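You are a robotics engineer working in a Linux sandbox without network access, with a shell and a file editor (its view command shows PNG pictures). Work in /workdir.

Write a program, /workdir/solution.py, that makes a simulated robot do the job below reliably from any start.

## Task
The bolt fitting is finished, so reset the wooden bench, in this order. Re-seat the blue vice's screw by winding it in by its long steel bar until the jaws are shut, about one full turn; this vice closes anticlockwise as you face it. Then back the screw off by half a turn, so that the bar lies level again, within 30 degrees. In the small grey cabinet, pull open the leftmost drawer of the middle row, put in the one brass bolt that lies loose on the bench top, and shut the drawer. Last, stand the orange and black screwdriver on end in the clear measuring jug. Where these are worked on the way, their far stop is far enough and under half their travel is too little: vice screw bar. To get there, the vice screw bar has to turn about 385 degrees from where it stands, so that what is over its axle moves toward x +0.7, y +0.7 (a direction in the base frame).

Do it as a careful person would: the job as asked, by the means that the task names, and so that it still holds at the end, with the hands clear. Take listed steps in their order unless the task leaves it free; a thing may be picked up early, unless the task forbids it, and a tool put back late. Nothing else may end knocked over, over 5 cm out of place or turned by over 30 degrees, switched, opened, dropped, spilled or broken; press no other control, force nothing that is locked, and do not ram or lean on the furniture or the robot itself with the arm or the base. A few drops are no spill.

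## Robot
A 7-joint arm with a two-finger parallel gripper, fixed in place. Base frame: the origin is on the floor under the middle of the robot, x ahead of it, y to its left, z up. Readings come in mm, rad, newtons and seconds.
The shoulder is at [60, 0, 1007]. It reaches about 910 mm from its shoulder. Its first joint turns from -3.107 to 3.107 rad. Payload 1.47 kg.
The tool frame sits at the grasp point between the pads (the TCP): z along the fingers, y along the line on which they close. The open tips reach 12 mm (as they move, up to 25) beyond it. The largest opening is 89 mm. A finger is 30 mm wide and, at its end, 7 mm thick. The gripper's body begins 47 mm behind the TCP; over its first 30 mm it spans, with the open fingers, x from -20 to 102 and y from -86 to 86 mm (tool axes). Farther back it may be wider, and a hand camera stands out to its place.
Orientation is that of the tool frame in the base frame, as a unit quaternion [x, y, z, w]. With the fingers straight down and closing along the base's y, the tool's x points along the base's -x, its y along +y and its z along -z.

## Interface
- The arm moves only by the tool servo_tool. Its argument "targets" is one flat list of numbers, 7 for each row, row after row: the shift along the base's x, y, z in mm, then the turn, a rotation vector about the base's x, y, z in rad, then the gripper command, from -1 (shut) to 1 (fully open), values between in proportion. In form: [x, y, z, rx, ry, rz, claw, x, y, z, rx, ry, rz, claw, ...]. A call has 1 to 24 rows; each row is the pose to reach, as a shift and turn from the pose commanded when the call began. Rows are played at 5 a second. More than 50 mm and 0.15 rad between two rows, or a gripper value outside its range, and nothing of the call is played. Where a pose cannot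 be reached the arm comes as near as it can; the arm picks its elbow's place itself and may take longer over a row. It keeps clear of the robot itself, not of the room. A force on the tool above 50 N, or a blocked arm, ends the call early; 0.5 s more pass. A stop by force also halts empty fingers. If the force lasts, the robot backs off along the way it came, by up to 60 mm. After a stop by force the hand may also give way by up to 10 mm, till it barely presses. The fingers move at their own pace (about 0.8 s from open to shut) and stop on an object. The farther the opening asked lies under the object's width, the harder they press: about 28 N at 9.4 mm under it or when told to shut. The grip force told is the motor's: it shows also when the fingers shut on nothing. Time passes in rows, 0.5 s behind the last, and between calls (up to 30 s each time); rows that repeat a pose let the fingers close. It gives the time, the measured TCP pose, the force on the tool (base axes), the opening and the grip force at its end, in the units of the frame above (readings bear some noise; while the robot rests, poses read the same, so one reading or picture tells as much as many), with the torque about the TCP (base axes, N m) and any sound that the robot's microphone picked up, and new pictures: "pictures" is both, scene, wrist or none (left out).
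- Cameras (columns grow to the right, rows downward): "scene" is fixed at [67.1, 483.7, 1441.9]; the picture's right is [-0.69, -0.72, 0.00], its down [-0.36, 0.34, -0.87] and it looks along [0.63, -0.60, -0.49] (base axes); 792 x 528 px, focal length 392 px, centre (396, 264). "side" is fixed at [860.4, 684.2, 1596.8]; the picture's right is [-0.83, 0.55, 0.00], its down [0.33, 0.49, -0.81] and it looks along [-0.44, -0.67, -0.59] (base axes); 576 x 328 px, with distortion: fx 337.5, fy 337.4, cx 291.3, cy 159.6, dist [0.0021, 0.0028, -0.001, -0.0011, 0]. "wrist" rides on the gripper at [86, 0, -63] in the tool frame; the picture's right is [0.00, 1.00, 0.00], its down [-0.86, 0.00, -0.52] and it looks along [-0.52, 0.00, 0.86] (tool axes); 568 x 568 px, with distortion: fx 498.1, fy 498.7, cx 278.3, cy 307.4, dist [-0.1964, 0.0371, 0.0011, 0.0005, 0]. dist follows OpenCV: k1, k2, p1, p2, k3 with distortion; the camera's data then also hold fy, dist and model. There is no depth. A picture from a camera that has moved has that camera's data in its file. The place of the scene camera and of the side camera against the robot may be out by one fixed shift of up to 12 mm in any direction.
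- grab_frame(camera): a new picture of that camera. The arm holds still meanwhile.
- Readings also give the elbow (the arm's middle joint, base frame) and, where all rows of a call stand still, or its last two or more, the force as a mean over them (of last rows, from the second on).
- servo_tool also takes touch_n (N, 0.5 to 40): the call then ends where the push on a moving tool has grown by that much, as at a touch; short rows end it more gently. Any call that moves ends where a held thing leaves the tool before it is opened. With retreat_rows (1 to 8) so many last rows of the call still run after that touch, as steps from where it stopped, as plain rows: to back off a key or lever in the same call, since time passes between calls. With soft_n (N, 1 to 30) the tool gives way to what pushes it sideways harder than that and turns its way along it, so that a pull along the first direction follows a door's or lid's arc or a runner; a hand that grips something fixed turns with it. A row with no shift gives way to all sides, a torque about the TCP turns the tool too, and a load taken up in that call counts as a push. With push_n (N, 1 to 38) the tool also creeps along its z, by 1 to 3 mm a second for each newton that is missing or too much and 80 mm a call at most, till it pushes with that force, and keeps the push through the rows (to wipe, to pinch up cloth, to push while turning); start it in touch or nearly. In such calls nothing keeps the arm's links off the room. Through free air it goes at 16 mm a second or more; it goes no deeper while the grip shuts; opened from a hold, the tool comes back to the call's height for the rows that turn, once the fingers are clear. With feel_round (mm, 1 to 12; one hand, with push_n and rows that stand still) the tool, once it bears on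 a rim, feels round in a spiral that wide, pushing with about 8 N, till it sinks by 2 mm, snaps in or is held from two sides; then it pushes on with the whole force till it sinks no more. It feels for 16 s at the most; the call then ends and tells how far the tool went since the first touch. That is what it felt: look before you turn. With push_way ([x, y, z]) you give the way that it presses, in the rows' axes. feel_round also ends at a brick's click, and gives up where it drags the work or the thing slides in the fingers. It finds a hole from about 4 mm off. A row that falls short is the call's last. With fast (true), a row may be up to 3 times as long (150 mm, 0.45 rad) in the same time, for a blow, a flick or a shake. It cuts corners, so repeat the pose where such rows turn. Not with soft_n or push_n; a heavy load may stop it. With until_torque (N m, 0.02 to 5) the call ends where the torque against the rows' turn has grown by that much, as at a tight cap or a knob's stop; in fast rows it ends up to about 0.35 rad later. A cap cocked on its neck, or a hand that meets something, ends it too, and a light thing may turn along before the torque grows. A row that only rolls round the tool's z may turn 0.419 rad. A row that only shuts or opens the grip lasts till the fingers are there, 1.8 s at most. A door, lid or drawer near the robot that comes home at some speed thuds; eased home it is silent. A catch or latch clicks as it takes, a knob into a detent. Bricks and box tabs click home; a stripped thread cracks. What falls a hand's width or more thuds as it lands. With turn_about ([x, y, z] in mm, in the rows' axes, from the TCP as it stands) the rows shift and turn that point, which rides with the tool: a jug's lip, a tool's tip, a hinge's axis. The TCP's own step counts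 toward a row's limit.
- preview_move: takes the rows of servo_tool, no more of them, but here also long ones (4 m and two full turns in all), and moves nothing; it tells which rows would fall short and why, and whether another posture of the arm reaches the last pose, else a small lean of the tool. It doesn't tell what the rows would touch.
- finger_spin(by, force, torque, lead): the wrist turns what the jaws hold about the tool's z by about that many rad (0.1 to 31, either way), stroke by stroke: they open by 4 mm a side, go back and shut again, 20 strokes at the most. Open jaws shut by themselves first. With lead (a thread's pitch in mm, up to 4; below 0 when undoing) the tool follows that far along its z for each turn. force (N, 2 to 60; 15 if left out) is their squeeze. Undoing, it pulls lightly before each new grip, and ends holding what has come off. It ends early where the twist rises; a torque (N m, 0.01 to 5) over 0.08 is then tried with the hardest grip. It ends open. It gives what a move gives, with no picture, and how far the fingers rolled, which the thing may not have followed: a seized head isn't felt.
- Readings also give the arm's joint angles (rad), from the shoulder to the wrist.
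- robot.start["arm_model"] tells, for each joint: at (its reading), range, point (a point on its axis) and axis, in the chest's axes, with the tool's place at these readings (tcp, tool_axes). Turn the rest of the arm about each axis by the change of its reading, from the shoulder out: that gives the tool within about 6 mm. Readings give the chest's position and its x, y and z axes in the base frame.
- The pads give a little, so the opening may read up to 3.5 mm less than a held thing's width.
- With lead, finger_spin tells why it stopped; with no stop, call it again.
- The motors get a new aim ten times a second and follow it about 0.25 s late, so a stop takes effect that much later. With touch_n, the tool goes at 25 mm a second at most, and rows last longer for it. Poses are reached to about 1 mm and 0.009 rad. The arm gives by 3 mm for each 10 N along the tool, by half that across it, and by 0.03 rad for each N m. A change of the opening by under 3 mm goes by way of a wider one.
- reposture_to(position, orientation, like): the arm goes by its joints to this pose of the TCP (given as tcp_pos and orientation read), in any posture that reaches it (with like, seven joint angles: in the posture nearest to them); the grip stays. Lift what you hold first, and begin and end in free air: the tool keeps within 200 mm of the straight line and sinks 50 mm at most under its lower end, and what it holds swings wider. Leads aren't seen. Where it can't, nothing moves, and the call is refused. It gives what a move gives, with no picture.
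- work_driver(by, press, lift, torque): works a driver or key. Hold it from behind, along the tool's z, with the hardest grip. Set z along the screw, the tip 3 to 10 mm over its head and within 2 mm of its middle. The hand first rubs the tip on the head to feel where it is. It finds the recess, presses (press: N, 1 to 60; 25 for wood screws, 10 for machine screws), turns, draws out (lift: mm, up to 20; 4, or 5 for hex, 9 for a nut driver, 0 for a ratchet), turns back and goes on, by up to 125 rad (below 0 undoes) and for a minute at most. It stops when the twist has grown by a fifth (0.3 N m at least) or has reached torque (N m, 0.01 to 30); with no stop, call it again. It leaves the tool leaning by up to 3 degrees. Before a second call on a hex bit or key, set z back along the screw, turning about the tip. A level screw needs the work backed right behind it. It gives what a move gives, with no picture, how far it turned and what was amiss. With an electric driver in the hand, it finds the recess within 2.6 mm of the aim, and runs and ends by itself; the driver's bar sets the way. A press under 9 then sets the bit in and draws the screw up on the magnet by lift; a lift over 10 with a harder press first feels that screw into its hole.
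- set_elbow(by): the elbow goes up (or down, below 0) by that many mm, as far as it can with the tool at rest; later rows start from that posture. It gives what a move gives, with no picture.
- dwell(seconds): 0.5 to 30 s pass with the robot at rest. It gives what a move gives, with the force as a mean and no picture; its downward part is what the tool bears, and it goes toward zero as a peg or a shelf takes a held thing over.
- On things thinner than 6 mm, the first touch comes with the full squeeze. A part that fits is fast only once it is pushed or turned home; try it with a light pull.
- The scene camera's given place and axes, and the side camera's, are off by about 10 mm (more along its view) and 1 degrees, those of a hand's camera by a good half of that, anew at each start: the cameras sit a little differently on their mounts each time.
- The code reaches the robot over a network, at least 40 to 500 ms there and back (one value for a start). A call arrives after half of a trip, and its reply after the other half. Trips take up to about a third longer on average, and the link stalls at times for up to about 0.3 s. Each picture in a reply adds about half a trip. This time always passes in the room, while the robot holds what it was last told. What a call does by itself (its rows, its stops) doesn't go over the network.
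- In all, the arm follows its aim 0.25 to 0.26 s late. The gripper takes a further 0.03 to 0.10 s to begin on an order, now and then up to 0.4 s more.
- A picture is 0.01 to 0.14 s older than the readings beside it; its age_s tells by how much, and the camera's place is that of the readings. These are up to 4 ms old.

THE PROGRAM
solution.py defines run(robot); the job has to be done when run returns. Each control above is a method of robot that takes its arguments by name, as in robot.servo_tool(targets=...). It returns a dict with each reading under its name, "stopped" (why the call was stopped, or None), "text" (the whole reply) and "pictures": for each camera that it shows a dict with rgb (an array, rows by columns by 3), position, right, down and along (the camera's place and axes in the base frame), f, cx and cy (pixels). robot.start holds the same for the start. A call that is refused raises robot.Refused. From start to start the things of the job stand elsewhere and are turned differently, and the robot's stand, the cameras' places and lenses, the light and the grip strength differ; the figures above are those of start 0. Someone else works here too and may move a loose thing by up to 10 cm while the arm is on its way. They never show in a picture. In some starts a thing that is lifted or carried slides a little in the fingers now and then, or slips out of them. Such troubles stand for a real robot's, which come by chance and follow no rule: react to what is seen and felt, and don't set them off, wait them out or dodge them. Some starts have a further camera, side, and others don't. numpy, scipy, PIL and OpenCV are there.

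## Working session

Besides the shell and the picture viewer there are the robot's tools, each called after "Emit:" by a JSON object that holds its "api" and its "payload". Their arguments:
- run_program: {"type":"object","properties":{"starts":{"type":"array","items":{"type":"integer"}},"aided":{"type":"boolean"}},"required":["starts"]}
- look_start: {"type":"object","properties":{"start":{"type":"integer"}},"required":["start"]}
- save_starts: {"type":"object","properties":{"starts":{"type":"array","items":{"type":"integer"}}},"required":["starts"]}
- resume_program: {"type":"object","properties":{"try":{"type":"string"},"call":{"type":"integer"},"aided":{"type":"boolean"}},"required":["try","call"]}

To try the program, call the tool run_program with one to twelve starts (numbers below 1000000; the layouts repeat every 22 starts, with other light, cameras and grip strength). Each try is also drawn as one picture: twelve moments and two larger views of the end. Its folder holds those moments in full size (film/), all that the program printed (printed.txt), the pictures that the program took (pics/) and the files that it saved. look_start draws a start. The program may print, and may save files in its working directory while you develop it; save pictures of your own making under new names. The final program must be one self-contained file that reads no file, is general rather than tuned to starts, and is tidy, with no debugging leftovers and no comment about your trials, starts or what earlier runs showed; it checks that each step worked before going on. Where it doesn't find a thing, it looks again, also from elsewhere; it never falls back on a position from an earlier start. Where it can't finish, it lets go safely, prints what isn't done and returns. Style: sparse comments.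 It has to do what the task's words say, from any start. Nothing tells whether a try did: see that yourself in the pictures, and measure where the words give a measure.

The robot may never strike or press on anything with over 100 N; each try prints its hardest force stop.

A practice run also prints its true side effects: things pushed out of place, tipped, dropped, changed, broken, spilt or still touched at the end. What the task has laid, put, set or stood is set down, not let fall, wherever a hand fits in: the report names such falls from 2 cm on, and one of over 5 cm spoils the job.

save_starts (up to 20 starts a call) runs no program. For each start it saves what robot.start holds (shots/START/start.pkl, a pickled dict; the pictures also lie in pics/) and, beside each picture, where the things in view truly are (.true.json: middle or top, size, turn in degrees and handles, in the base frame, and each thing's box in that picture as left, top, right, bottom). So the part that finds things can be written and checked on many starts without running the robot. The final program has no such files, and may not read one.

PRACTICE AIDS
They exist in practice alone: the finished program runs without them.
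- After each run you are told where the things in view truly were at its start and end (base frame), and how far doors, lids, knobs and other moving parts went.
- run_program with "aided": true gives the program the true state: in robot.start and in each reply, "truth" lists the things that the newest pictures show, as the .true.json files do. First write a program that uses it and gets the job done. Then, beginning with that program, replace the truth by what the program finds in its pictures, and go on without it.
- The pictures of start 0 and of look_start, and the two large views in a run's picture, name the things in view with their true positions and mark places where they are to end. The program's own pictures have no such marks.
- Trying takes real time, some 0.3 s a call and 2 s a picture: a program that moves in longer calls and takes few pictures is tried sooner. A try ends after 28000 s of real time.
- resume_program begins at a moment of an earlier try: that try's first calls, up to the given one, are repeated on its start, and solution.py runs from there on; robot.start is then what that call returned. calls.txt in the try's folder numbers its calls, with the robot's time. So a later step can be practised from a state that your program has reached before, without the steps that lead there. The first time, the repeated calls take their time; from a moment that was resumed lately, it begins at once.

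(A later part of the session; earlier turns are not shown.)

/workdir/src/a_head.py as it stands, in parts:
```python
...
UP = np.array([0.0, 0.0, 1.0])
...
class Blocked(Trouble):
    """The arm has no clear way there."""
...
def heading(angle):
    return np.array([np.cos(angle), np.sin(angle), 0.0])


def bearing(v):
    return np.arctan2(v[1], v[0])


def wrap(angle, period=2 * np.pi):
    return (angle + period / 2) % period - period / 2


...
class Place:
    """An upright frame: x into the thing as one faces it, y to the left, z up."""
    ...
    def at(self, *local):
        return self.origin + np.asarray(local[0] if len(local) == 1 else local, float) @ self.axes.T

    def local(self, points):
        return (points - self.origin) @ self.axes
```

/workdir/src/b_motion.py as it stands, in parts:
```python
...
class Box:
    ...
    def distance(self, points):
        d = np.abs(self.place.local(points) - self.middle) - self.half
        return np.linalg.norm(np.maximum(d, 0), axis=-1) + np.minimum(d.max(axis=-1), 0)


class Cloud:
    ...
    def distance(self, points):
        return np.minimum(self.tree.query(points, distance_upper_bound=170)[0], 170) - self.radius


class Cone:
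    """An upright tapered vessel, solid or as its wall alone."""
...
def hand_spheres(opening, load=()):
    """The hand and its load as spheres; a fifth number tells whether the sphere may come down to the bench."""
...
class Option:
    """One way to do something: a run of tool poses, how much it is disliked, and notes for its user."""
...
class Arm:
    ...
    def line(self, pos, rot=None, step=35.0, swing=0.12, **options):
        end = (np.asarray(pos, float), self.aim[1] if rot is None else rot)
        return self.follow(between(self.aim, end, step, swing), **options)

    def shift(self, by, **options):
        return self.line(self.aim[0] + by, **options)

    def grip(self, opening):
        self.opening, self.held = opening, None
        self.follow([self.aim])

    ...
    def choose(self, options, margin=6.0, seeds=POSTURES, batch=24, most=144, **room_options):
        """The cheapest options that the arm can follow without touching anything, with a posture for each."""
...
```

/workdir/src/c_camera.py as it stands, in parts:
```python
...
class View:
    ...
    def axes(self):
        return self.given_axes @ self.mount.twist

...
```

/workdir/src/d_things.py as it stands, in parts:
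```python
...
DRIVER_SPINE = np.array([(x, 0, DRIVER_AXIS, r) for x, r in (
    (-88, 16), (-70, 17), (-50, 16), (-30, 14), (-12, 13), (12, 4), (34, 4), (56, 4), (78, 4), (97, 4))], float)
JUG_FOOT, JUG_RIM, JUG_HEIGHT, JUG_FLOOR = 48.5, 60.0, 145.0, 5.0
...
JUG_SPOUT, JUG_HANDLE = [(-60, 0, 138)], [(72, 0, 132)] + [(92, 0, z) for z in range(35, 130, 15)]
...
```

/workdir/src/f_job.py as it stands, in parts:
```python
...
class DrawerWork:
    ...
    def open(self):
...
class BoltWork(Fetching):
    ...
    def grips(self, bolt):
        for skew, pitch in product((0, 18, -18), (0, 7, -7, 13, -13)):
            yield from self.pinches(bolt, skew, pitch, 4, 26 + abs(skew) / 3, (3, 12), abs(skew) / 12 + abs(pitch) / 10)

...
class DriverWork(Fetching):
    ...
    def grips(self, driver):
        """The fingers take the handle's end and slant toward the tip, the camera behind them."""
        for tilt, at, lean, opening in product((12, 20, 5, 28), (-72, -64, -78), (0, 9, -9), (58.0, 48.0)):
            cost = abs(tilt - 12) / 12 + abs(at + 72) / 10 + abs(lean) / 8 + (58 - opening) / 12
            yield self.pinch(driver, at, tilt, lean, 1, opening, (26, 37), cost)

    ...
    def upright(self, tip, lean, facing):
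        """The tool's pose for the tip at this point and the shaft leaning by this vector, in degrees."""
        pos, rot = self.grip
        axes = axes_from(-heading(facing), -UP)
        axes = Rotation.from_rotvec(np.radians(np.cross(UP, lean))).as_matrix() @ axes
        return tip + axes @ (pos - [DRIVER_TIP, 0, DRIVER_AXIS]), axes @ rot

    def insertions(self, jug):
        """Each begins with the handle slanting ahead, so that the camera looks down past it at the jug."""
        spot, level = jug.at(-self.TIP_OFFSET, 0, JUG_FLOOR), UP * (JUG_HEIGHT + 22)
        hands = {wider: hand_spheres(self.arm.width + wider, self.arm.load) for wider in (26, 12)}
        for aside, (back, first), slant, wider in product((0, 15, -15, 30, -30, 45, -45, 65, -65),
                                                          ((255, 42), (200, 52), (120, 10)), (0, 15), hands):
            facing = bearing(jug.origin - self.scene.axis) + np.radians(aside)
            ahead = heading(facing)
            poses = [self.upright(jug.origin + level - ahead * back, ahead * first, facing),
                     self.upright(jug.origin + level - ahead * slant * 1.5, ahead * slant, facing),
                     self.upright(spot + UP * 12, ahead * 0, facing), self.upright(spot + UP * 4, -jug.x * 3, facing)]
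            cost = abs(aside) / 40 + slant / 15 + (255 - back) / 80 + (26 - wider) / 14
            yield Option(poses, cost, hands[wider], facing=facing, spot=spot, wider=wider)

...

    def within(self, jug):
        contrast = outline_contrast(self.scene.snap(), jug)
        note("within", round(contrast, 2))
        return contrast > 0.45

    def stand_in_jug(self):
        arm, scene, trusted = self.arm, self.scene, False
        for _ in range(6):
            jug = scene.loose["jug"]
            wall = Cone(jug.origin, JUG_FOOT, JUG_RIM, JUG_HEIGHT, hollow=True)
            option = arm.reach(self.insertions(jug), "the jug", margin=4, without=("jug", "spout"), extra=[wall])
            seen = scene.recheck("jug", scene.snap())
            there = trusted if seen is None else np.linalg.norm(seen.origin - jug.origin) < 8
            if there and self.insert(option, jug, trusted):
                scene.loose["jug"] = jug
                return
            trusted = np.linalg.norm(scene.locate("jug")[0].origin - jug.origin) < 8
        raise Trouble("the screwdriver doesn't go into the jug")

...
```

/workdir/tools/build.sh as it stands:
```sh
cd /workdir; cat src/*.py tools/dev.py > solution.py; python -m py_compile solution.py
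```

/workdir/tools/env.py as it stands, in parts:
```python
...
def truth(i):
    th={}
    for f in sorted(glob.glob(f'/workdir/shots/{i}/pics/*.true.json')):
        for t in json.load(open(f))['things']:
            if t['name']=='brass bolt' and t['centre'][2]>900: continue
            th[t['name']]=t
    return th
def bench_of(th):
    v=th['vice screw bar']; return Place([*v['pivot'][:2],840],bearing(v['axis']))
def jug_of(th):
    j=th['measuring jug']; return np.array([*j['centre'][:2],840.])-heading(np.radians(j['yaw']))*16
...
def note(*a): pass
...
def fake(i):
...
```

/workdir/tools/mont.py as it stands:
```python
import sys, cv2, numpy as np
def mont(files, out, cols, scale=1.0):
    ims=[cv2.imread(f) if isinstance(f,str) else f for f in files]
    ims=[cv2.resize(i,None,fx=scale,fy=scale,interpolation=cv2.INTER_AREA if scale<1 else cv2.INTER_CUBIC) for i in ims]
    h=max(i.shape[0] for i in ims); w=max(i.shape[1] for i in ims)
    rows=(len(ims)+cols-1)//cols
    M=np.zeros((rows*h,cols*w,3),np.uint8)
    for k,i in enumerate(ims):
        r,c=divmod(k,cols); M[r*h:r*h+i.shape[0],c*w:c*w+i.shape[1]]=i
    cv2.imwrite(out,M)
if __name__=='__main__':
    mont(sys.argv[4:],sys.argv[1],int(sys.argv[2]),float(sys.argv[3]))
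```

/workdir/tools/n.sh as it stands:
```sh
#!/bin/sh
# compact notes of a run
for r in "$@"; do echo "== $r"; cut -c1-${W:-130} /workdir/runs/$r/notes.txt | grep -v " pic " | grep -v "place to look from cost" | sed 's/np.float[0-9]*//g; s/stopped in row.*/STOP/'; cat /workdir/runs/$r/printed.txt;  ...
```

View /workdir/runs/019_start95/film.png

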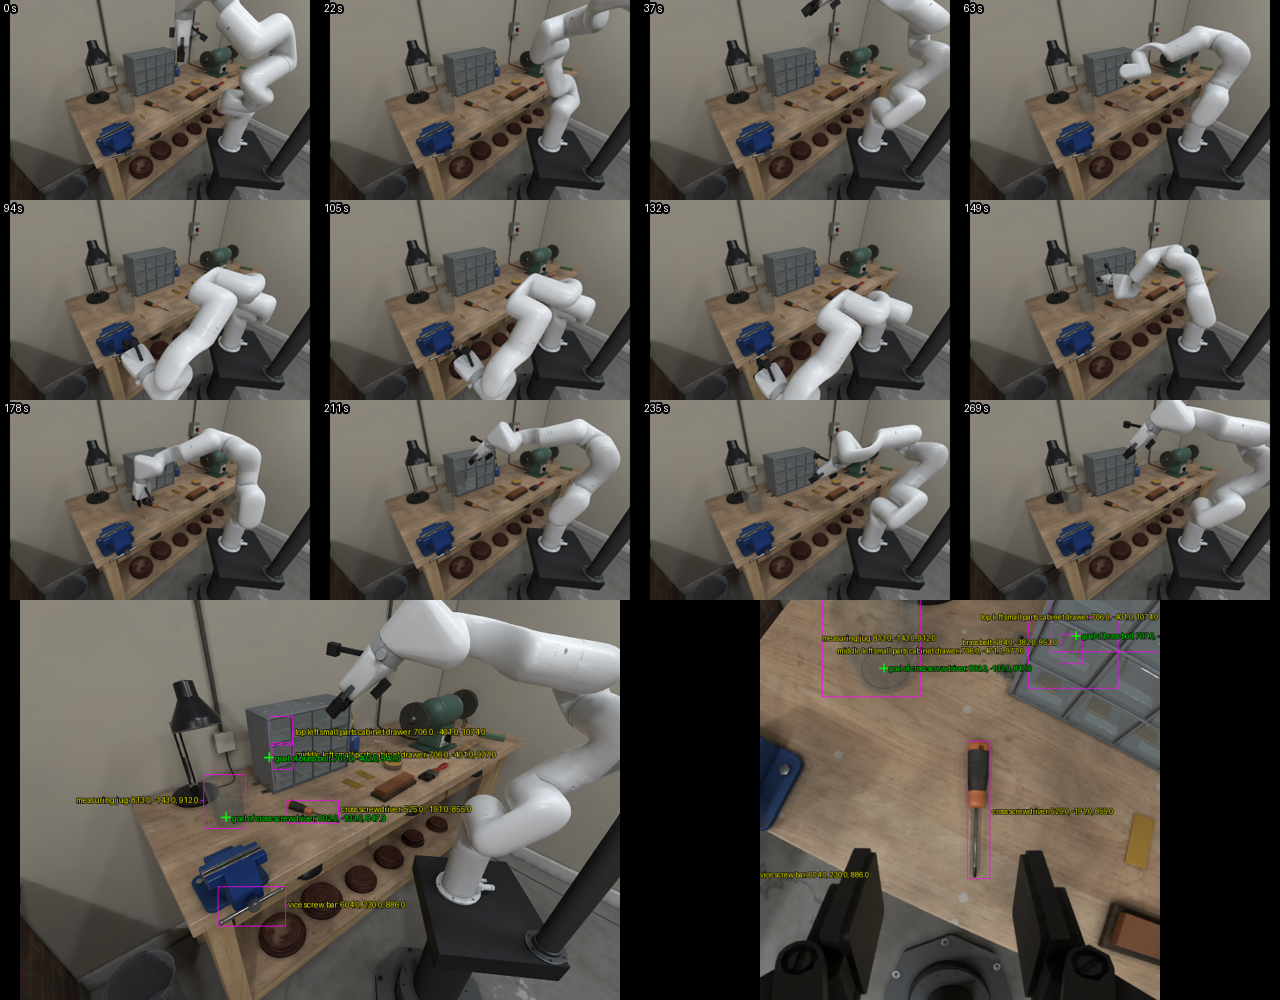

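```bash
cd /workdir && cat /tmp/t9.py; nproc; python - <<'E'
exec(open('/workdir/tools/env.py').read())
for i in range(22):
    th=truth(i); B=bench_of(th); 
    sd=th.get('cross screwdriver')
    print(i, B.local(np.array([60,0,1007.])).round(), round(np.degrees(B.yaw)), B.local(jug_of(th))[:2].round() if 'measuring jug' in th else None, None if sd is None else (B.local(np.array(sd['centre']))[:2].round(), round(np.degrees(wrap(bearing(np.array(sd['centre'])-sd['handles'][0])-B.yaw)))))
E
```

```text
exec(open('/workdir/tools/env.py').read())
def best(arm,opts,**k):
    f=arm.choose(list(opts),**k)
    return f[0] if f else None
d=lambda o: 'NONE' if o is None else '%.1f/%.1f g%d'%(o.cost,o.total,o.gap)
globals()['seen_mean']=lambda *a,**k: np.ones(3)
def fetch(W,arm,sc,B):
    P=sc.loose[W.name]; o=[W.name]
    g=best(arm,W.grips(P),margin=7,without=(W.name,)); o+=[d(g)]
    if g is None:
        g=best(arm,W.holds(P),margin=3,without=(W.name,),clutter=12); o+=['hold',d(g)]
        if g is None: return o,P,next(W.grips(P))
        arm.pos,arm.rot=g.poses[1]; arm.q=arm.kin.solve(arm.pos[None],arm.rot[None],g.q[None],20)[0][0]; arm.width=np.mean(g.widths)
        W.grip=P.local(arm.pos),P.axes.T@arm.rot; arm.room.things.pop(W.name,None); c=P.at(W.spine[:,:3])
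        free=np.min([t.distance(c) for t in arm.room.things.values()],axis=0); arm.carry(c,np.minimum(W.spine[:,3],free-4))
        s=best(arm,W.slides(P),margin=.5,seeds=(),clutter=12); o+=['slide',d(s)]; arm.load=()
        if s is None: return o,P,next(W.grips(P))
        o+=[(B.local(s.place.origin)-B.local(P.origin))[:2].round(),round(np.degrees(s.place.yaw-P.yaw))]
        P=s.place; g=best(arm,W.grips(P),margin=7,without=(W.name,)); o+=[d(g)]
    return o,P,g
for i in map(int,sys.argv[1:]) if sys.argv[1:] else range(22):
    arm,sc,B=fake(i); t=time.time()
    if 'screwdriver' not in sc.loose: arm,sc,B=fake(i+22)
    D=DrawerWork(arm,sc); D.note_out(120)
    o=[i]+fetch(BoltWork(arm,sc,D),arm,sc,B)[0]
    arm.width=6; W=BoltWork(arm,sc,D)
    for off in (0,11): arm.load=np.array([(x+off,0,22,6.) for x in (-20,0,20)]); o+=[d(best(arm,W.places(13),margin=3,without=('drawer',)))]
    arm.load=(); D.note_out(0); S=DriverWork(arm,sc); o2,P,g=fetch(S,arm,sc,B); o+=o2
    p,r=g.poses[1]; S.grip=P.local(p),P.axes.T@r; load=np.column_stack([(P.at(DRIVER_SPINE[:,:3])-p)@r,DRIVER_SPINE[:,3]]); arm.room.things.pop('screwdriver',None)
    arm.width,arm.load=33,load; J=sc.loose['jug']; g=best(arm,S.insertions(J),margin=4,without=('jug','spout'),extra=[Cone(J.origin,JUG_FOOT,JUG_RIM,JUG_HEIGHT,True)])
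    print(*o,'jug',d(g),g and g.q.round(1),round(time.time()-t,1))
2
0 [-185. -598.  167.] -45 [ 322. -180.] (array([ 169., -477.]), -17)
1 [-268. -240.  167.] 0 [ 485. -247.] (array([ 113., -383.]), -69)
2 [-185. -598.  167.] -45 [ 322. -180.] (array([ 276., -387.]), 87)
3 [-235. -598.  167.] -45 [ 321. -180.] (array([ 216., -425.]), 12)
4 [-235. -648.  167.] -45 [ 321. -180.] (array([ 295., -327.]), -30)
5 [-185. -598.  167.] -45 [ 322. -180.] (array([ 143., -327.]), 141)
6 [-235. -648.  167.] -45 [ 206. -137.] (array([ 148., -410.]), 147)
7 [-235. -547.  167.] -45 [ 321. -179.] (array([ 229., -354.]), -156)
8 [-185. -547.  167.] -45 [ 321. -180.] (array([ 319., -421.]), -165)
9 [-235. -598.  167.] -45 [ 321. -180.] (array([ 352., -482.]), -91)
10 [-185. -598.  167.] -45 [ 322. -180.] (array([ 196., -506.]), 31)
11 [-235. -648.  167.] -45 [ 321. -180.] (array([ 298., -396.]), -57)
12 [-185. -598.  167.] -45 [ 322. -180.] (array([ 288., -407.]), -26)
13 [-185. -598.  167.] -45 [ 322. -180.] (array([ 197., -427.]), 148)
14 [-135. -598.  167.] -45 [ 321. -180.] (array([ 335., -286.]), 177)
15 [-235. -648.  167.] -45 [ 321. -180.] (array([ 223., -508.]), -28)
16 [-135. -598.  167.] -45 [ 321. -180.] (array([ 199., -459.]), 20)
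17 [-178. -580.  167.] -90 [ 321. -180.] (array([ 145., -488.]), -46)
18 [-235. -598.  167.] -45 [ 321. -180.] (array([ 305., -345.]), 168)
19 [-135. -598.  167.] -45 [ 321. -180.] (array([ 305., -458.]), -124)
20 [-118. -690.  167.] 0 [ 321. -180.] (array([ 164., -361.]), 46)
21 [-235. -598.  167.] -45 [ 321. -180.] (array([ 291., -511.]), -162)
```

```bash
cd /workdir && python - <<'E'
p='src/f_job.py'; s=open(p).read()
a=s.index('    def insertions(self, jug):'); b=s.index('    def within(self, jug):')
s=s[:a]+'''    def insertions(self, jug, slants):
        """Each begins with the handle slanting ahead, so that the camera looks down past it at the jug."""
        spot, level = jug.at(-self.TIP_OFFSET, 0, JUG_FLOOR), jug.at(0, 0, JUG_HEIGHT + 22)
        hands = {wider: hand_spheres(self.arm.width + wider, self.arm.load) for wider in (26, 12)}
        for aside, (back, first) in product((0, 15, -15, 30, -30, 45, -45, 65, -65), ((255, 42), (200, 52), (120, 10))):
            facing = bearing(jug.origin - self.scene.axis) + np.radians(aside)
            ahead = heading(facing)
            start = self.upright(level - ahead * back, ahead * first, facing)
            down = [self.upright(spot + UP * 12, ahead * 0, facing), self.upright(spot + UP * 4, -jug.x * 3, facing)]
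            for toward, slant, offset in slants:
                way = heading(facing + np.radians(toward))
                entry = [self.upright(level + way * offset, way * slant, facing)]
                if slant > 15:
                    entry.append(self.upright(level - way * 20 - UP * 85, way * slant * 0.55, facing))
                for wider, hand in hands.items():
                    cost = abs(aside) / 40 + slant / 15 + (255 - back) / 80 + (26 - wider) / 14
                    yield Option([start] + entry + down, cost, hand, facing=facing, spot=spot, wider=wider)

    def face_jug(self, jug):
        """The screwdriver is to go in upright or, where something hangs over the jug, slanting in under it."""
        room = dict(margin=4, without=("jug", "spout"), extra=[Cone(jug.origin, JUG_FOOT, JUG_RIM, JUG_HEIGHT, hollow=True)])
        with suppress(Blocked):
            return self.arm.reach(self.insertions(jug, [(0, 0, 0), (0, 15, -22), (180, 12, 20)]), "the jug", **room)
        slants = list(product((180, 135, -135, 90, -90), (25, 42), [25]))
        return self.arm.reach(self.insertions(jug, slants), "the jug", **room)

    def insert(self, option, jug, trusted):
        """Lowers the tip to the jug's floor, leans the handle into the spout and lets go; or else comes out again."""
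        arm, passed, low = self.arm, [option.poses[0]], option.poses[-2]
        for pose in option.poses[1:-1]:
            if not arm.line(*pose, step=20, touch_n=2.5):
                break
            passed.append(pose)
        else:
            arm.shift(-UP * 35, step=3, touch_n=2)
        height = arm.pos[2] - low[0][2] + 12
        note("floor", height, arm.force, arm.stopped)
        if arm.stopped and len(passed) >= len(option.poses) - 2 and -20 < height < 24 and (trusted or self.within(jug)):
            arm.line(*self.upright(option.spot + UP * (height + 0.5), -jug.x * self.LEAN, option.facing), swing=0.04)
            arm.grip(arm.width + option.wider)
            arm.load = ()
            arm.shift(-arm.rot[:, 2] * 60 + UP * 10, step=15)
            return True
        for pose in reversed(passed):
            arm.line(*pose, step=15)
        return False

'''+s[b:]
s=s.replace('''            wall = Cone(jug.origin, JUG_FOOT, JUG_RIM, JUG_HEIGHT, hollow=True)
            option = arm.reach(self.insertions(jug), "the jug", margin=4, without=("jug", "spout"), extra=[wall])
''','''            option = self.face_jug(jug)
''').replace('''        arm, scene, trusted = self.arm, self.scene, False
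''','''        scene, trusted = self.scene, False
''')
open(p,'w').write(s)
E
cat > /tmp/t21.py <<'E'
exec(open('/workdir/tools/env.py').read())
def reach(self,options,what,margin=6.0,**k):
    f=self.choose(list(options),margin,**k)
    if not f: raise Blocked(what)
    return f[0]
Arm.reach=reach
def setjug(arm,sc,J):
    sc.loose['jug']=J; ways=[Place(J.origin,J.yaw+d) for d in (-.35,0,.35)]
    arm.room.things.update(jug=Cone(J.origin, JUG_FOOT + 1, JUG_RIM + 1, JUG_HEIGHT),spout=Cloud(np.vstack([w.at(JUG_SPOUT) for w in ways]),13),handle=Cloud(np.vstack([w.at(JUG_HANDLE) for w in ways]),13))
if __name__=='__main__':
  for i in map(int,sys.argv[1:]):
    arm,sc,B=fake(i); S=DriverWork(arm,sc); P=Place(B.at(150,-400,0),0); g=next(S.grips(P))
    p,r=g.poses[1]; S.grip=P.local(p),P.axes.T@r; arm.load=np.column_stack([(P.at(DRIVER_SPINE[:,:3])-p)@r,DRIVER_SPINE[:,3]]); arm.room.things.pop('screwdriver',None); arm.width=33
    J0=sc.loose['jug']; out=[]; t=time.time()
    for r,a in [(0,0)]+list(product((50,95),range(0,360,45))):
        J=Place(J0.origin+heading(B.yaw+np.radians(a))*r,J0.yaw)
        if arm.room.things['cabinet'].distance(J.origin+UP*100)<62: out.append('%d@%d -'%(r,a)); continue
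        setjug(arm,sc,J)
        try: o=S.face_jug(J); out.append('%d@%d %.1f g%d'%(r,a,o.cost,o.gap))
        except Blocked: out.append('%d@%d NONE'%(r,a))
    print(i,' | '.join(out),round(time.time()-t),flush=True)
E
(OMP_NUM_THREADS=1 python /tmp/t21.py 0 1 4 7 > /tmp/o1 2>&1 &  OMP_NUM_THREADS=1 python /tmp/t21.py 6 14 17 20 >/tmp/o2 2>&1; wait); cat /tmp/o1 /tmp/o2
```

```text
0 0@0 0.0 g13 | 50@0 0.8 g13 | 50@45 0.8 g13 | 50@90 0.8 g13 | 50@135 0.0 g13 | 50@180 0.0 g13 | 50@225 0.0 g13 | 50@270 0.0 g13 | 50@315 0.0 g13 | 95@0 0.8 g13 | 95@45 1.7 g13 | 95@90 0.8 g13 | 95@135 0.0 g13 | 95@180 0.0 g13 | 95@225 0.0 g13 | 95@270 0.0 g13 | 95@315 0.0 g13 20
1 0@0 1.0 g4 | 50@0 1.0 g4 | 50@45 0.4 g9 | 50@90 1.2 g8 | 50@135 0.4 g12 | 50@180 0.0 g11 | 50@225 - | 50@270 - | 50@315 - | 95@0 1.0 g4 | 95@45 3.7 g12 | 95@90 2.5 g6 | 95@135 1.6 g13 | 95@180 0.0 g11 | 95@225 - | 95@270 - | 95@315 - 11
4 0@0 0.0 g13 | 50@0 0.8 g13 | 50@45 0.8 g13 | 50@90 0.8 g13 | 50@135 0.0 g13 | 50@180 0.0 g13 | 50@225 0.0 g13 | 50@270 0.0 g13 | 50@315 0.0 g13 | 95@0 0.8 g13 | 95@45 1.7 g13 | 95@90 0.8 g13 | 95@135 0.0 g13 | 95@180 0.0 g13 | 95@225 0.0 g13 | 95@270 0.0 g13 | 95@315 0.0 g13 22
7 0@0 0.0 g13 | 50@0 0.8 g13 | 50@45 0.8 g13 | 50@90 0.8 g13 | 50@135 0.0 g13 | 50@180 0.0 g13 | 50@225 0.0 g13 | 50@270 0.0 g13 | 50@315 0.0 g13 | 95@0 0.8 g13 | 95@45 1.7 g13 | 95@90 0.8 g13 | 95@135 0.0 g13 | 95@180 0.0 g13 | 95@225 0.0 g13 | 95@270 0.0 g13 | 95@315 0.0 g13 22
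6 0@0 0.0 g13 | 50@0 0.0 g13 | 50@45 0.0 g13 | 50@90 NONE | 50@135 0.0 g4 | 50@180 0.0 g13 | 50@225 0.0 g13 | 50@270 0.0 g13 | 50@315 0.0 g13 | 95@0 0.0 g13 | 95@45 0.0 g13 | 95@90 NONE | 95@135 NONE | 95@180 0.0 g13 | 95@225 0.0 g13 | 95@270 0.0 g13 | 95@315 0.0 g13 22
14 0@0 0.0 g13 | 50@0 0.8 g13 | 50@45 0.8 g13 | 50@90 0.8 g13 | 50@135 0.0 g13 | 50@180 0.0 g13 | 50@225 0.0 g13 | 50@270 0.0 g13 | 50@315 0.0 g13 | 95@0 0.8 g13 | 95@45 1.7 g13 | 95@90 0.8 g13 | 95@135 0.0 g13 | 95@180 0.0 g13 | 95@225 0.0 g13 | 95@270 0.0 g13 | 95@315 0.0 g13 20
17 0@0 0.0 g13 | 50@0 0.8 g13 | 50@45 0.8 g13 | 50@90 0.8 g13 | 50@135 0.0 g13 | 50@180 0.7 g10 | 50@225 0.7 g10 | 50@270 0.7 g10 | 50@315 0.0 g13 | 95@0 0.8 g13 | 95@45 1.7 g13 | 95@90 0.8 g13 | 95@135 0.0 g13 | 95@180 0.7 g10 | 95@225 0.8 g13 | 95@270 0.7 g10 | 95@315 0.0 g13 24
20 0@0 0.0 g13 | 50@0 0.0 g7 | 50@45 0.8 g13 | 50@90 0.8 g13 | 50@135 0.0 g13 | 50@180 0.0 g13 | 50@225 0.0 g13 | 50@270 0.0 g13 | 50@315 0.0 g13 | 95@0 0.8 g13 | 95@45 1.7 g13 | 95@90 0.8 g13 | 95@135 0.0 g13 | 95@180 0.0 g13 | 95@225 0.0 g13 | 95@270 0.0 g13 | 95@315 0.0 g13 19
```

```bash
cd /workdir && sh tools/build.sh && cat > tools/s.sh <<'E'
#!/bin/sh
# key events of runs
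for r in "$@"; do echo "== $r"; cut -c1-110 /workdir/runs/$r/notes.txt | grep -E "no clear|slipped|not lifted|slide|refused|floor|within|stands|brass|bar |stop |find (bolt|screwdriver) None" | sed 's/np.float[0-9]*//g; s/stopped in row.*/STOP/' | cut -d' ' -f2- | tr '\n' ';' ; echo; cat /workdir/runs/$r/printed.txt; done
E
```

```text
(no output)
```

Emit:
{"api": "run_program", "payload": {"starts": [95,98,99,100,101,103]}}

```text
start 95: the program ran to its end; ended at 317 s after 142 calls; force stops 0; side effects: none; picture: runs/020_start95/film.png
truly, at the start (base frame, mm): vice screw bar middle [602.0, 233.0, 886.0], turned to 385.0 degrees (shut 0.0, open 200.0); middle left small parts cabinet drawer middle [706.0, -401.0, 977.0], slid to 0.0 (shut 0.0, open 125.0); brass bolt middle [597.0, -73.0, 844.0], turned -45.0 degrees; middle left small parts cabinet drawer inside top [707.0, -402.0, 949.0], turned -135.0 degrees; cross screwdriver middle [525.0, -191.0, 855.0], turned 158.0 degrees; measuring jug middle [725.0, -144.0, 912.0], turned -45.0 degrees
truly, at the end (base frame, mm): vice screw bar middle [604.0, 230.0, 886.0], turned to 182.6 degrees (shut 0.0, open 200.0); middle left small parts cabinet drawer middle [706.0, -401.0, 977.0], slid to -0.0 (shut 0.0, open 125.0); brass bolt middle [683.0, -383.0, 953.0], turned -47.0 degrees; middle left small parts cabinet drawer inside top [707.0, -402.0, 949.0], turned -135.0 degrees; cross screwdriver middle [681.0, -106.0, 943.0], turned -38.0 degrees; measuring jug middle [725.0, -144.0, 912.0], turned -45.0 degrees; top second small parts cabinet drawer middle [638.0, -470.0, 1074.0], slid to 0.0 (shut 0.0, open 125.0); top left small parts cabinet drawer middle [706.0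, -401.0, 1074.0], slid to 0.0 (shut 0.0, open 125.0); top third small parts cabinet drawer middle [569.0, -538.0, 1074.0], slid to 0.0 (shut 0.0, open 125.0); middle second small parts cabinet drawer middle [638.0, -470.0, 977.0], slid to 0.0 (shut 0.0, open 125.0); brass bolt middle [711.0, -390.0, 953.0], turned -47.0 degrees; middle third small parts cabinet drawer middle [569.0, -538.0, 977.0], slid to 0.0 (shut 0.0, open 125.0); blank brass plaque middle [388.0, -430.0, 841.0], turned -37.0 degrees; top right small parts cabinet drawer middle [501.0, -607.0, 1074.0], slid to 0.0 (shut 0.0, open 125.0); bottom second small parts cabinet drawer middle [638.0, -470.0, 880.0], slid to 0.0 (shut 0.0, open 125.0); bottom left small parts cabinet drawer middle [706.0, -401.0, 880.0], slid to 0.0 (shut 0.0, open 125.0)
truly, parts that move: vice screw bar turns from 0 (shut) to 200 (open) degrees: 385 at the start, -0 to 385 on the way, 182.6 at the end; middle left small parts cabinet drawer slides from 0 (shut) to 125 (open) mm: 0 at the start, 0 to 122.9 on the way, -0 at the end; top right small parts cabinet drawer slides from 0 (shut) to 125 (open) mm: 0 at the start, 0 to 0 on the way, 0 at the end; top third small parts cabinet drawer slides from 0 (shut) to 125 (open) mm: 0 at the start, 0 to 0 on the way, 0 at the end; top second small parts cabinet drawer slides from 0 (shut) to 125 (open) mm: 0 at the start, 0 to 0 on the way, 0 at the end; top left small parts cabinet drawer slides from 0 (shut) to 125 (open) mm: 0 at the start, 0 to 0 on the way, 0 at the end; middle third small parts cabinet drawer slides from 0 (shut) to 125 (open) mm: 0 at the start, 0 to 0 on the way, 0 at the end; middle second small parts cabinet drawer slides from 0 (shut) to 125 (open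) mm: 0 at the start, 0 to 0 on the way, 0 at the end
Done: the bench is reset.

start 98: the program ran to its end; ended at 264 s after 145 calls; force stops 0; side effects: none; picture: runs/020_start98/film.png
truly, at the start (base frame, mm): vice screw bar middle [602.0, 303.0, 886.0], turned to 385.0 degrees (shut 0.0, open 200.0); middle left small parts cabinet drawer middle [706.0, -331.0, 977.0], slid to 0.0 (shut 0.0, open 125.0); brass bolt middle [597.0, -3.0, 844.0], turned -45.0 degrees; middle left small parts cabinet drawer inside top [707.0, -332.0, 949.0], turned -135.0 degrees; cross screwdriver middle [394.0, -204.0, 855.0], turned -15.0 degrees; measuring jug middle [725.0, -74.0, 912.0], turned -45.0 degrees
truly, at the end (base frame, mm): vice screw bar middle [604.0, 301.0, 886.0], turned to 181.2 degrees (shut 0.0, open 200.0); middle left small parts cabinet drawer middle [706.0, -331.0, 977.0], slid to -0.0 (shut 0.0, open 125.0); brass bolt middle [686.0, -307.0, 953.0], turned -42.0 degrees; middle left small parts cabinet drawer inside top [707.0, -332.0, 949.0], turned -135.0 degrees; cross screwdriver middle [394.0, -204.0, 855.0], turned -16.0 degrees; measuring jug middle [725.0, -74.0, 912.0], turned -45.0 degrees
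truly, parts that move: vice screw bar turns from 0 (shut) to 200 (open) degrees: 385 at the start, -0 to 385 on the way, 181.2 at the end; middle left small parts cabinet drawer slides from 0 (shut) to 125 (open) mm: 0 at the start, 0 to 120.3 on the way, -0 at the end; top right small parts cabinet drawer slides from 0 (shut) to 125 (open) mm: 0 at the start, 0 to 0 on the way, 0 at the end; top third small parts cabinet drawer slides from 0 (shut) to 125 (open) mm: 0 at the start, 0 to 0 on the way, 0 at the end; top second small parts cabinet drawer slides from 0 (shut) to 125 (open) mm: 0 at the start, 0 to 0 on the way, 0 at the end; top left small parts cabinet drawer slides from 0 (shut) to 125 (open) mm: 0 at the start, 0 to 0 on the way, 0 at the end; vice jaw slides from 0 (shut) to 80 (open) mm: 6.4 at the start, -0 to 6.4 on the way, 3 at the end; middle second small parts cabinet drawer slides from 0 (shut) to 125 (open) mm: 0 at the start, 0 to 0 on the way, 0 at the end
Stopped: no clear way to the jug. Not done: standing the screwdriver in the jug.

start 99: the program ran to its end; ended at 280 s after 130 calls; force stops 0; side effects: none; picture: runs/020_start99/film.png
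truly, at the start (base frame, mm): vice screw bar middle [673.0, 303.0, 886.0], turned to 385.0 degrees (shut 0.0, open 200.0); middle left small parts cabinet drawer middle [777.0, -330.0, 977.0], slid to 0.0 (shut 0.0, open 125.0); brass bolt middle [668.0, -3.0, 844.0], turned -45.0 degrees; middle left small parts cabinet drawer inside top [778.0, -331.0, 949.0], turned -135.0 degrees; cross screwdriver middle [615.0, -199.0, 855.0], turned -102.0 degrees; measuring jug middle [795.0, -74.0, 912.0], turned -45.0 degrees
truly, at the end (base frame, mm): vice screw bar middle [675.0, 301.0, 886.0], turned to 183.1 degrees (shut 0.0, open 200.0); middle left small parts cabinet drawer middle [777.0, -330.0, 977.0], slid to -0.0 (shut 0.0, open 125.0); brass bolt middle [763.0, -314.0, 953.0], turned -42.0 degrees; middle left small parts cabinet drawer inside top [778.0, -331.0, 949.0], turned -135.0 degrees; cross screwdriver middle [754.0, -34.0, 943.0], turned -28.0 degrees; measuring jug middle [795.0, -74.0, 912.0], turned -45.0 degrees; top second small parts cabinet drawer middle [708.0, -399.0, 1074.0], slid to 0.0 (shut 0.0, open 125.0); top left small parts cabinet drawer middle [777.0, -330.0, 1074.0], slid to 0.0 (shut 0.0, open 125.0); middle second small parts cabinet drawer middle [708.0, -399.0, 977.0], slid to 0.0 (shut 0.0, open 125.0); top third small parts cabinet drawer middle [640.0, -468.0, 1074.0], slid to 0.0 (shut 0.0, open 125.0); blank brass plaque middle [458.0, -359.0, 841.0], turned -37.0 degrees; brass bolt middle [783.0, -319.0, 953.0], turned -46.0 degrees; middle third small parts cabinet drawer middle [640.0, -468.0, 977.0], slid to 0.0 (shut 0.0, open 125.0); orange oilstone middle [289.0, -331.0, 859.0], turned -41.0 degrees;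 bottom second small parts cabinet drawer middle [708.0, -399.0, 880.0], slid to 0.0 (shut 0.0, open 125.0); top right small parts cabinet drawer middle [571.0, -536.0, 1074.0], slid to 0.0 (shut 0.0, open 125.0)
truly, parts that move: vice screw bar turns from 0 (shut) to 200 (open) degrees: 385 at the start, -0 to 385 on the way, 183.1 at the end; middle left small parts cabinet drawer slides from 0 (shut) to 125 (open) mm: 0 at the start, 0 to 120.4 on the way, -0 at the end; top third small parts cabinet drawer slides from 0 (shut) to 125 (open) mm: 0 at the start, 0 to 0 on the way, 0 at the end; top second small parts cabinet drawer slides from 0 (shut) to 125 (open) mm: 0 at the start, 0 to 0 on the way, 0 at the end; top right small parts cabinet drawer slides from 0 (shut) to 125 (open) mm: 0 at the start, 0 to 0 on the way, 0 at the end; top left small parts cabinet drawer slides from 0 (shut) to 125 (open) mm: 0 at the start, 0 to 0 on the way, 0 at the end; calico polishing mop turns from 0 (shut) to 360 (open) degrees: 0 at the start, 0 to 0 on the way, 0 at the end; polisher switch turns from 0 (shut) to 90 (open) degrees: 0 at the start, 0 to 0 on the way, 0 at the end
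Done: the bench is reset.

start 100: the program ran to its end; ended at 323 s after 127 calls; force stops 0; side effects: none; picture: runs/020_start100/film.png
truly, at the start (base frame, mm): vice screw bar middle [602.0, 303.0, 886.0], turned to 385.0 degrees (shut 0.0, open 200.0); middle left small parts cabinet drawer middle [706.0, -330.0, 977.0], slid to 0.0 (shut 0.0, open 125.0); brass bolt middle [597.0, -3.0, 844.0], turned -45.0 degrees; middle left small parts cabinet drawer inside top [707.0, -331.0, 949.0], turned -135.0 degrees; cross screwdriver middle [529.0, -199.0, 855.0], turned -72.0 degrees; measuring jug middle [725.0, -74.0, 912.0], turned -45.0 degrees
truly, at the end (base frame, mm): vice screw bar middle [604.0, 301.0, 886.0], turned to 183.8 degrees (shut 0.0, open 200.0); middle left small parts cabinet drawer middle [706.0, -330.0, 977.0], slid to -0.0 (shut 0.0, open 125.0); brass bolt middle [678.0, -308.0, 953.0], turned -44.0 degrees; middle left small parts cabinet drawer inside top [707.0, -331.0, 949.0], turned -135.0 degrees; cross screwdriver middle [682.0, -35.0, 943.0], turned -41.0 degrees; measuring jug middle [725.0, -74.0, 912.0], turned -45.0 degrees; top second small parts cabinet drawer middle [638.0, -399.0, 1074.0], slid to 0.0 (shut 0.0, open 125.0); top left small parts cabinet drawer middle [706.0, -330.0, 1074.0], slid to 0.0 (shut 0.0, open 125.0); top third small parts cabinet drawer middle [569.0, -468.0, 1074.0], slid to 0.0 (shut 0.0, open 125.0); middle second small parts cabinet drawer middle [638.0, -399.0, 977.0], slid to 0.0 (shut 0.0, open 125.0); middle third small parts cabinet drawer middle [569.0, -468.0, 977.0], slid to 0.0 (shut 0.0, open 125.0); top right small parts cabinet drawer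 middle [501.0, -536.0, 1074.0], slid to 0.0 (shut 0.0, open 125.0); blank brass plaque middle [388.0, -359.0, 841.0], turned -37.0 degrees; bottom second small parts cabinet drawer middle [638.0, -399.0, 880.0], slid to 0.0 (shut 0.0, open 125.0); bottom left small parts cabinet drawer middle [706.0, -330.0, 880.0], slid to 0.0 (shut 0.0, open 125.0); middle right small parts cabinet drawer middle [501.0, -536.0, 977.0], slid to 0.0 (shut 0.0, open 125.0)
truly, parts that move: vice screw bar turns from 0 (shut) to 200 (open) degrees: 385 at the start, -0 to 385 on the way, 183.8 at the end; middle left small parts cabinet drawer slides from 0 (shut) to 125 (open) mm: 0 at the start, 0 to 120.7 on the way, -0 at the end; top third small parts cabinet drawer slides from 0 (shut) to 125 (open) mm: 0 at the start, 0 to 0 on the way, 0 at the end; top right small parts cabinet drawer slides from 0 (shut) to 125 (open) mm: 0 at the start, 0 to 0 on the way, 0 at the end; top second small parts cabinet drawer slides from 0 (shut) to 125 (open) mm: 0 at the start, 0 to 0 on the way, 0 at the end; top left small parts cabinet drawer slides from 0 (shut) to 125 (open) mm: 0 at the start, 0 to 0 on the way, 0 at the end; vice jaw slides from 0 (shut) to 80 (open) mm: 6.4 at the start, 0 to 6.4 on the way, 3.1 at the end; middle second small parts cabinet drawer slides from 0 (shut) to 125 (open) mm: 0 at the start, 0 to 0 on the way, 0 at the end
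Done: the bench is reset.

start 101: the program ran to its end; ended at 137 s after 57 calls; force stops 1, the hardest at 71 N; side effects: jug was pushed out of place; picture: runs/020_start101/film.png
truly, at the start (base frame, mm): vice screw bar middle [602.0, 303.0, 886.0], turned to 385.0 degrees (shut 0.0, open 200.0); middle left small parts cabinet drawer middle [706.0, -331.0, 977.0], slid to 0.0 (shut 0.0, open 125.0); brass bolt middle [597.0, -3.0, 844.0], turned -45.0 degrees; middle left small parts cabinet drawer inside top [707.0, -332.0, 949.0], turned -135.0 degrees; cross screwdriver middle [450.0, -149.0, 855.0], turned 103.0 degrees; measuring jug middle [725.0, -74.0, 912.0], turned -45.0 degrees; top right small parts cabinet drawer middle [500.0, -536.0, 1074.0], slid to 0.0 (shut 0.0, open 125.0); top third small parts cabinet drawer middle [569.0, -468.0, 1074.0], slid to 0.0 (shut 0.0, open 125.0); top second small parts cabinet drawer middle [638.0, -399.0, 1074.0], slid to 0.0 (shut 0.0, open 125.0); orange oilstone middle [218.0, -331.0, 859.0], turned -41.0 degrees; middle right small parts cabinet drawer middle [500.0, -536.0, 977.0], slid to 0.0 (shut 0.0, open 125.0); middle third small parts cabinet drawer middle [569.0, -468.0, 977.0], slid to 0.0 (shut 0.0, open 125.0); blank brass plaque middle [387.0, -359.0, 841.0], turned -37.0 degrees; brass bolt middle [506.0, -525.0, 953.0], turned -47.0 degrees; brass bolt middle [486.0, -545.0, 953.0], turned -47.0 degrees; brass bolt middle [554.0, -476.0, 953.0], turned -47.0 degrees
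truly, at the end (base frame, mm): vice screw bar middle [604.0, 301.0, 886.0], turned to 182.2 degrees (shut 0.0, open 200.0); middle left small parts cabinet drawer middle [706.0, -331.0, 977.0], slid to 0.0 (shut 0.0, open 125.0); brass bolt middle [597.0, -3.0, 844.0], turned -45.0 degrees; middle left small parts cabinet drawer inside top [707.0, -332.0, 949.0], turned -135.0 degrees; cross screwdriver middle [450.0, -149.0, 855.0], turned 103.0 degrees; measuring jug middle [712.0, -162.0, 912.0], turned -65.0 degrees
truly, parts that move: vice screw bar turns from 0 (shut) to 200 (open) degrees: 385 at the start, -0 to 385 on the way, 182.2 at the end; middle left small parts cabinet drawer slides from 0 (shut) to 125 (open) mm: 0 at the start, 0 to 0 on the way, 0 at the end; top right small parts cabinet drawer slides from 0 (shut) to 125 (open) mm: 0 at the start, 0 to 0 on the way, 0 at the end; top third small parts cabinet drawer slides from 0 (shut) to 125 (open) mm: 0 at the start, 0 to 0 on the way, 0 at the end; top second small parts cabinet drawer slides from 0 (shut) to 125 (open) mm: 0 at the start, 0 to 0 on the way, 0 at the end; middle right small parts cabinet drawer slides from 0 (shut) to 125 (open) mm: 0 at the start, 0 to 0 on the way, 0 at the end; middle third small parts cabinet drawer slides from 0 (shut) to 125 (open) mm: 0 at the start, 0 to 0 on the way, 0 at the end; calico polishing mop turns from 0 (shut) to 360 (open) degrees: 0 at the start, 0 to 0 on the way, 0 at the end
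Stopped: the arm was stopped on its way: the force on the tool passed its limit at 71 N (the readings are from after the stop); the commanded pose is now the measured one. Not done: opening the drawer; putting the bolt in; shutting the drawer; standing the screwdriver in the jug.

start 103: the program ran to its end; ended at 293 s after 139 calls; force stops 0; side effects: none; picture: runs/020_start103/film.png
truly, at the start (base frame, mm): vice screw bar middle [673.0, 303.0, 886.0], turned to 385.0 degrees (shut 0.0, open 200.0); middle left small parts cabinet drawer middle [777.0, -330.0, 977.0], slid to 0.0 (shut 0.0, open 125.0); brass bolt middle [668.0, -3.0, 844.0], turned -45.0 degrees; middle left small parts cabinet drawer inside top [778.0, -331.0, 949.0], turned -135.0 degrees; cross screwdriver middle [483.0, -225.0, 855.0], turned -73.0 degrees; measuring jug middle [795.0, -74.0, 912.0], turned -45.0 degrees; orange oilstone middle [289.0, -331.0, 859.0], turned -41.0 degrees
truly, at the end (base frame, mm): vice screw bar middle [675.0, 301.0, 886.0], turned to 183.1 degrees (shut 0.0, open 200.0); middle left small parts cabinet drawer middle [777.0, -330.0, 977.0], slid to -0.0 (shut 0.0, open 125.0); brass bolt middle [751.0, -305.0, 953.0], turned -47.0 degrees; middle left small parts cabinet drawer inside top [778.0, -331.0, 949.0], turned -135.0 degrees; cross screwdriver middle [752.0, -36.0, 944.0], turned -45.0 degrees; measuring jug middle [795.0, -74.0, 912.0], turned -45.0 degrees; top second small parts cabinet drawer middle [708.0, -399.0, 1074.0], slid to 0.0 (shut 0.0, open 125.0); top left small parts cabinet drawer middle [777.0, -330.0, 1074.0], slid to 0.0 (shut 0.0, open 125.0); middle second small parts cabinet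 drawer middle [708.0, -399.0, 977.0], slid to 0.0 (shut 0.0, open 125.0); top third small parts cabinet drawer middle [640.0, -468.0, 1074.0], slid to 0.0 (shut 0.0, open 125.0); blank brass plaque middle [458.0, -359.0, 841.0], turned -37.0 degrees; brass bolt middle [782.0, -319.0, 953.0], turned -47.0 degrees; middle third small parts cabinet drawer middle [640.0, -468.0, 977.0], slid to 0.0 (shut 0.0, open 125.0); orange oilstone middle [289.0, -331.0, 859.0], turned -41.0 degrees; bottom second small parts cabinet drawer middle [708.0, -399.0, 880.0], slid to 0.0 (shut 0.0, open 125.0); bottom left small parts cabinet drawer middle [777.0, -330.0, 880.0], slid to 0.0 (shut 0.0, open 125.0)
truly, parts that move: vice screw bar turns from 0 (shut) to 200 (open) degrees: 385 at the start, -0 to 385 on the way, 183.1 at the end; middle left small parts cabinet drawer slides from 0 (shut) to 125 (open) mm: 0 at the start, 0 to 120.3 on the way, -0 at the end; top right small parts cabinet drawer slides from 0 (shut) to 125 (open) mm: 0 at the start, 0 to 0 on the way, 0 at the end; top third small parts cabinet drawer slides from 0 (shut) to 125 (open) mm: 0 at the start, 0 to 0 on the way, 0 at the end; top second small parts cabinet drawer slides from 0 (shut) to 125 (open) mm: 0 at the start, 0 to 0 on the way, 0 at the end; middle right small parts cabinet drawer slides from 0 (shut) to 125 (open) mm: 0 at the start, 0 to 0 on the way, 0 at the end; middle third small parts cabinet drawer slides from 0 (shut) to 125 (open) mm: 0 at the start, 0 to 0 on the way, 0 at the end; top left small parts cabinet drawer slides from 0 (shut) to 125 (open) mm: 0 at the start, 0 to 0 on the way, 0 at the end
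Done: the bench is reset.
```

```bash
cd /workdir && W=150 sh tools/n.sh 020_start101; tail -12 runs/020_start101/calls.txt | cut -c1-330; sh tools/n.sh 020_start98 | tail -22
```

```text
== 020_start101
35/72 shares 0.85 0.9 841.9
35/75 jug [713.9 -61.8 841.9] 315.2 1 11
35/75 find jug [713.9 -61.8 841.9] 315.2 [(1.6)]
54/113 shares 0.87 0.86 841.0
54/115 find bolt [598.8  -2.2 841. ] -44.7 ((1.0), (0.66))
54/119 find screwdriver [ 451.3 -147.2  841. ] 102.3 ((1.04), (0.7))
54/121 jug [714.3 -62.  841. ] 316.0 1 14
54/121 find jug [714.3 -62.  841. ] 315.9 [(1.6)]
71/136 bar 25.5 10.9
75/141 reach the vice's bar cost 0.0 0.9 gap 15.0 [ 1.1  0.8 -0.   1.4 -1.4  1.8  2.3]
98/169 stop 520.3 519.1 [ 0.5 -0.3  2.6]
119/189 bar 1.5 15.0
132/199 reach the drawer the arm was stopped on its way: the force on the tool passed
136/205 end (array([613.5, 293.5, 841. ]), -0.7821840458704501) (array([ 551.3, -380.6,  841. ]), -0.7866555795996738)
Stopped: the arm was stopped on its way: the force on the tool passed its limit at 71 N (the readings are from after the stop); the commanded pose is now the measured one. Not done: opening the drawer; putting the bolt in; shutting the drawer; standing the screwdriver in the jug.
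46 115.7 s servo_tool
47 116.9 s servo_tool
48 119.6 s reposture_to
49 119.7 s grab_frame
50 121.4 s servo_tool
51 124.3 s reposture_to
52 127.3 s reposture_to
53 130.3 s reposture_to
54 132.3 s reposture_to
55 134.4 s reposture_to
56 136.8 s reposture_to
57 136.9 s grab_frame
241/347 refused
241/348 refused
241/348 refused
241/349 refused
241/350 refused
241/350 reach the jug no clear way to the jug
241/357 refused
241/358 refused
241/358 refused
241/359 refused
241/360 refused
241/361 refused
241/362 refused
241/363 refused
241/364 refused
241/365 refused
241/366 refused
241/368 refused
241/368 reach the jug no clear way to the jug
250/371 reach where the screwdriver lay cost 0.0 0.9 gap 25.8 [ 0.5 -0.6 -0.8  2.5  2.5 -0.8  0.3]
263/393 end (array([613.5, 291.8, 840.9]), -0.7845000721669084) (array([ 551.7, -382.2,  840.9]), -0.7849809257674557)
Stopped: no clear way to the jug. Not done: standing the screwdriver in the jug.
```

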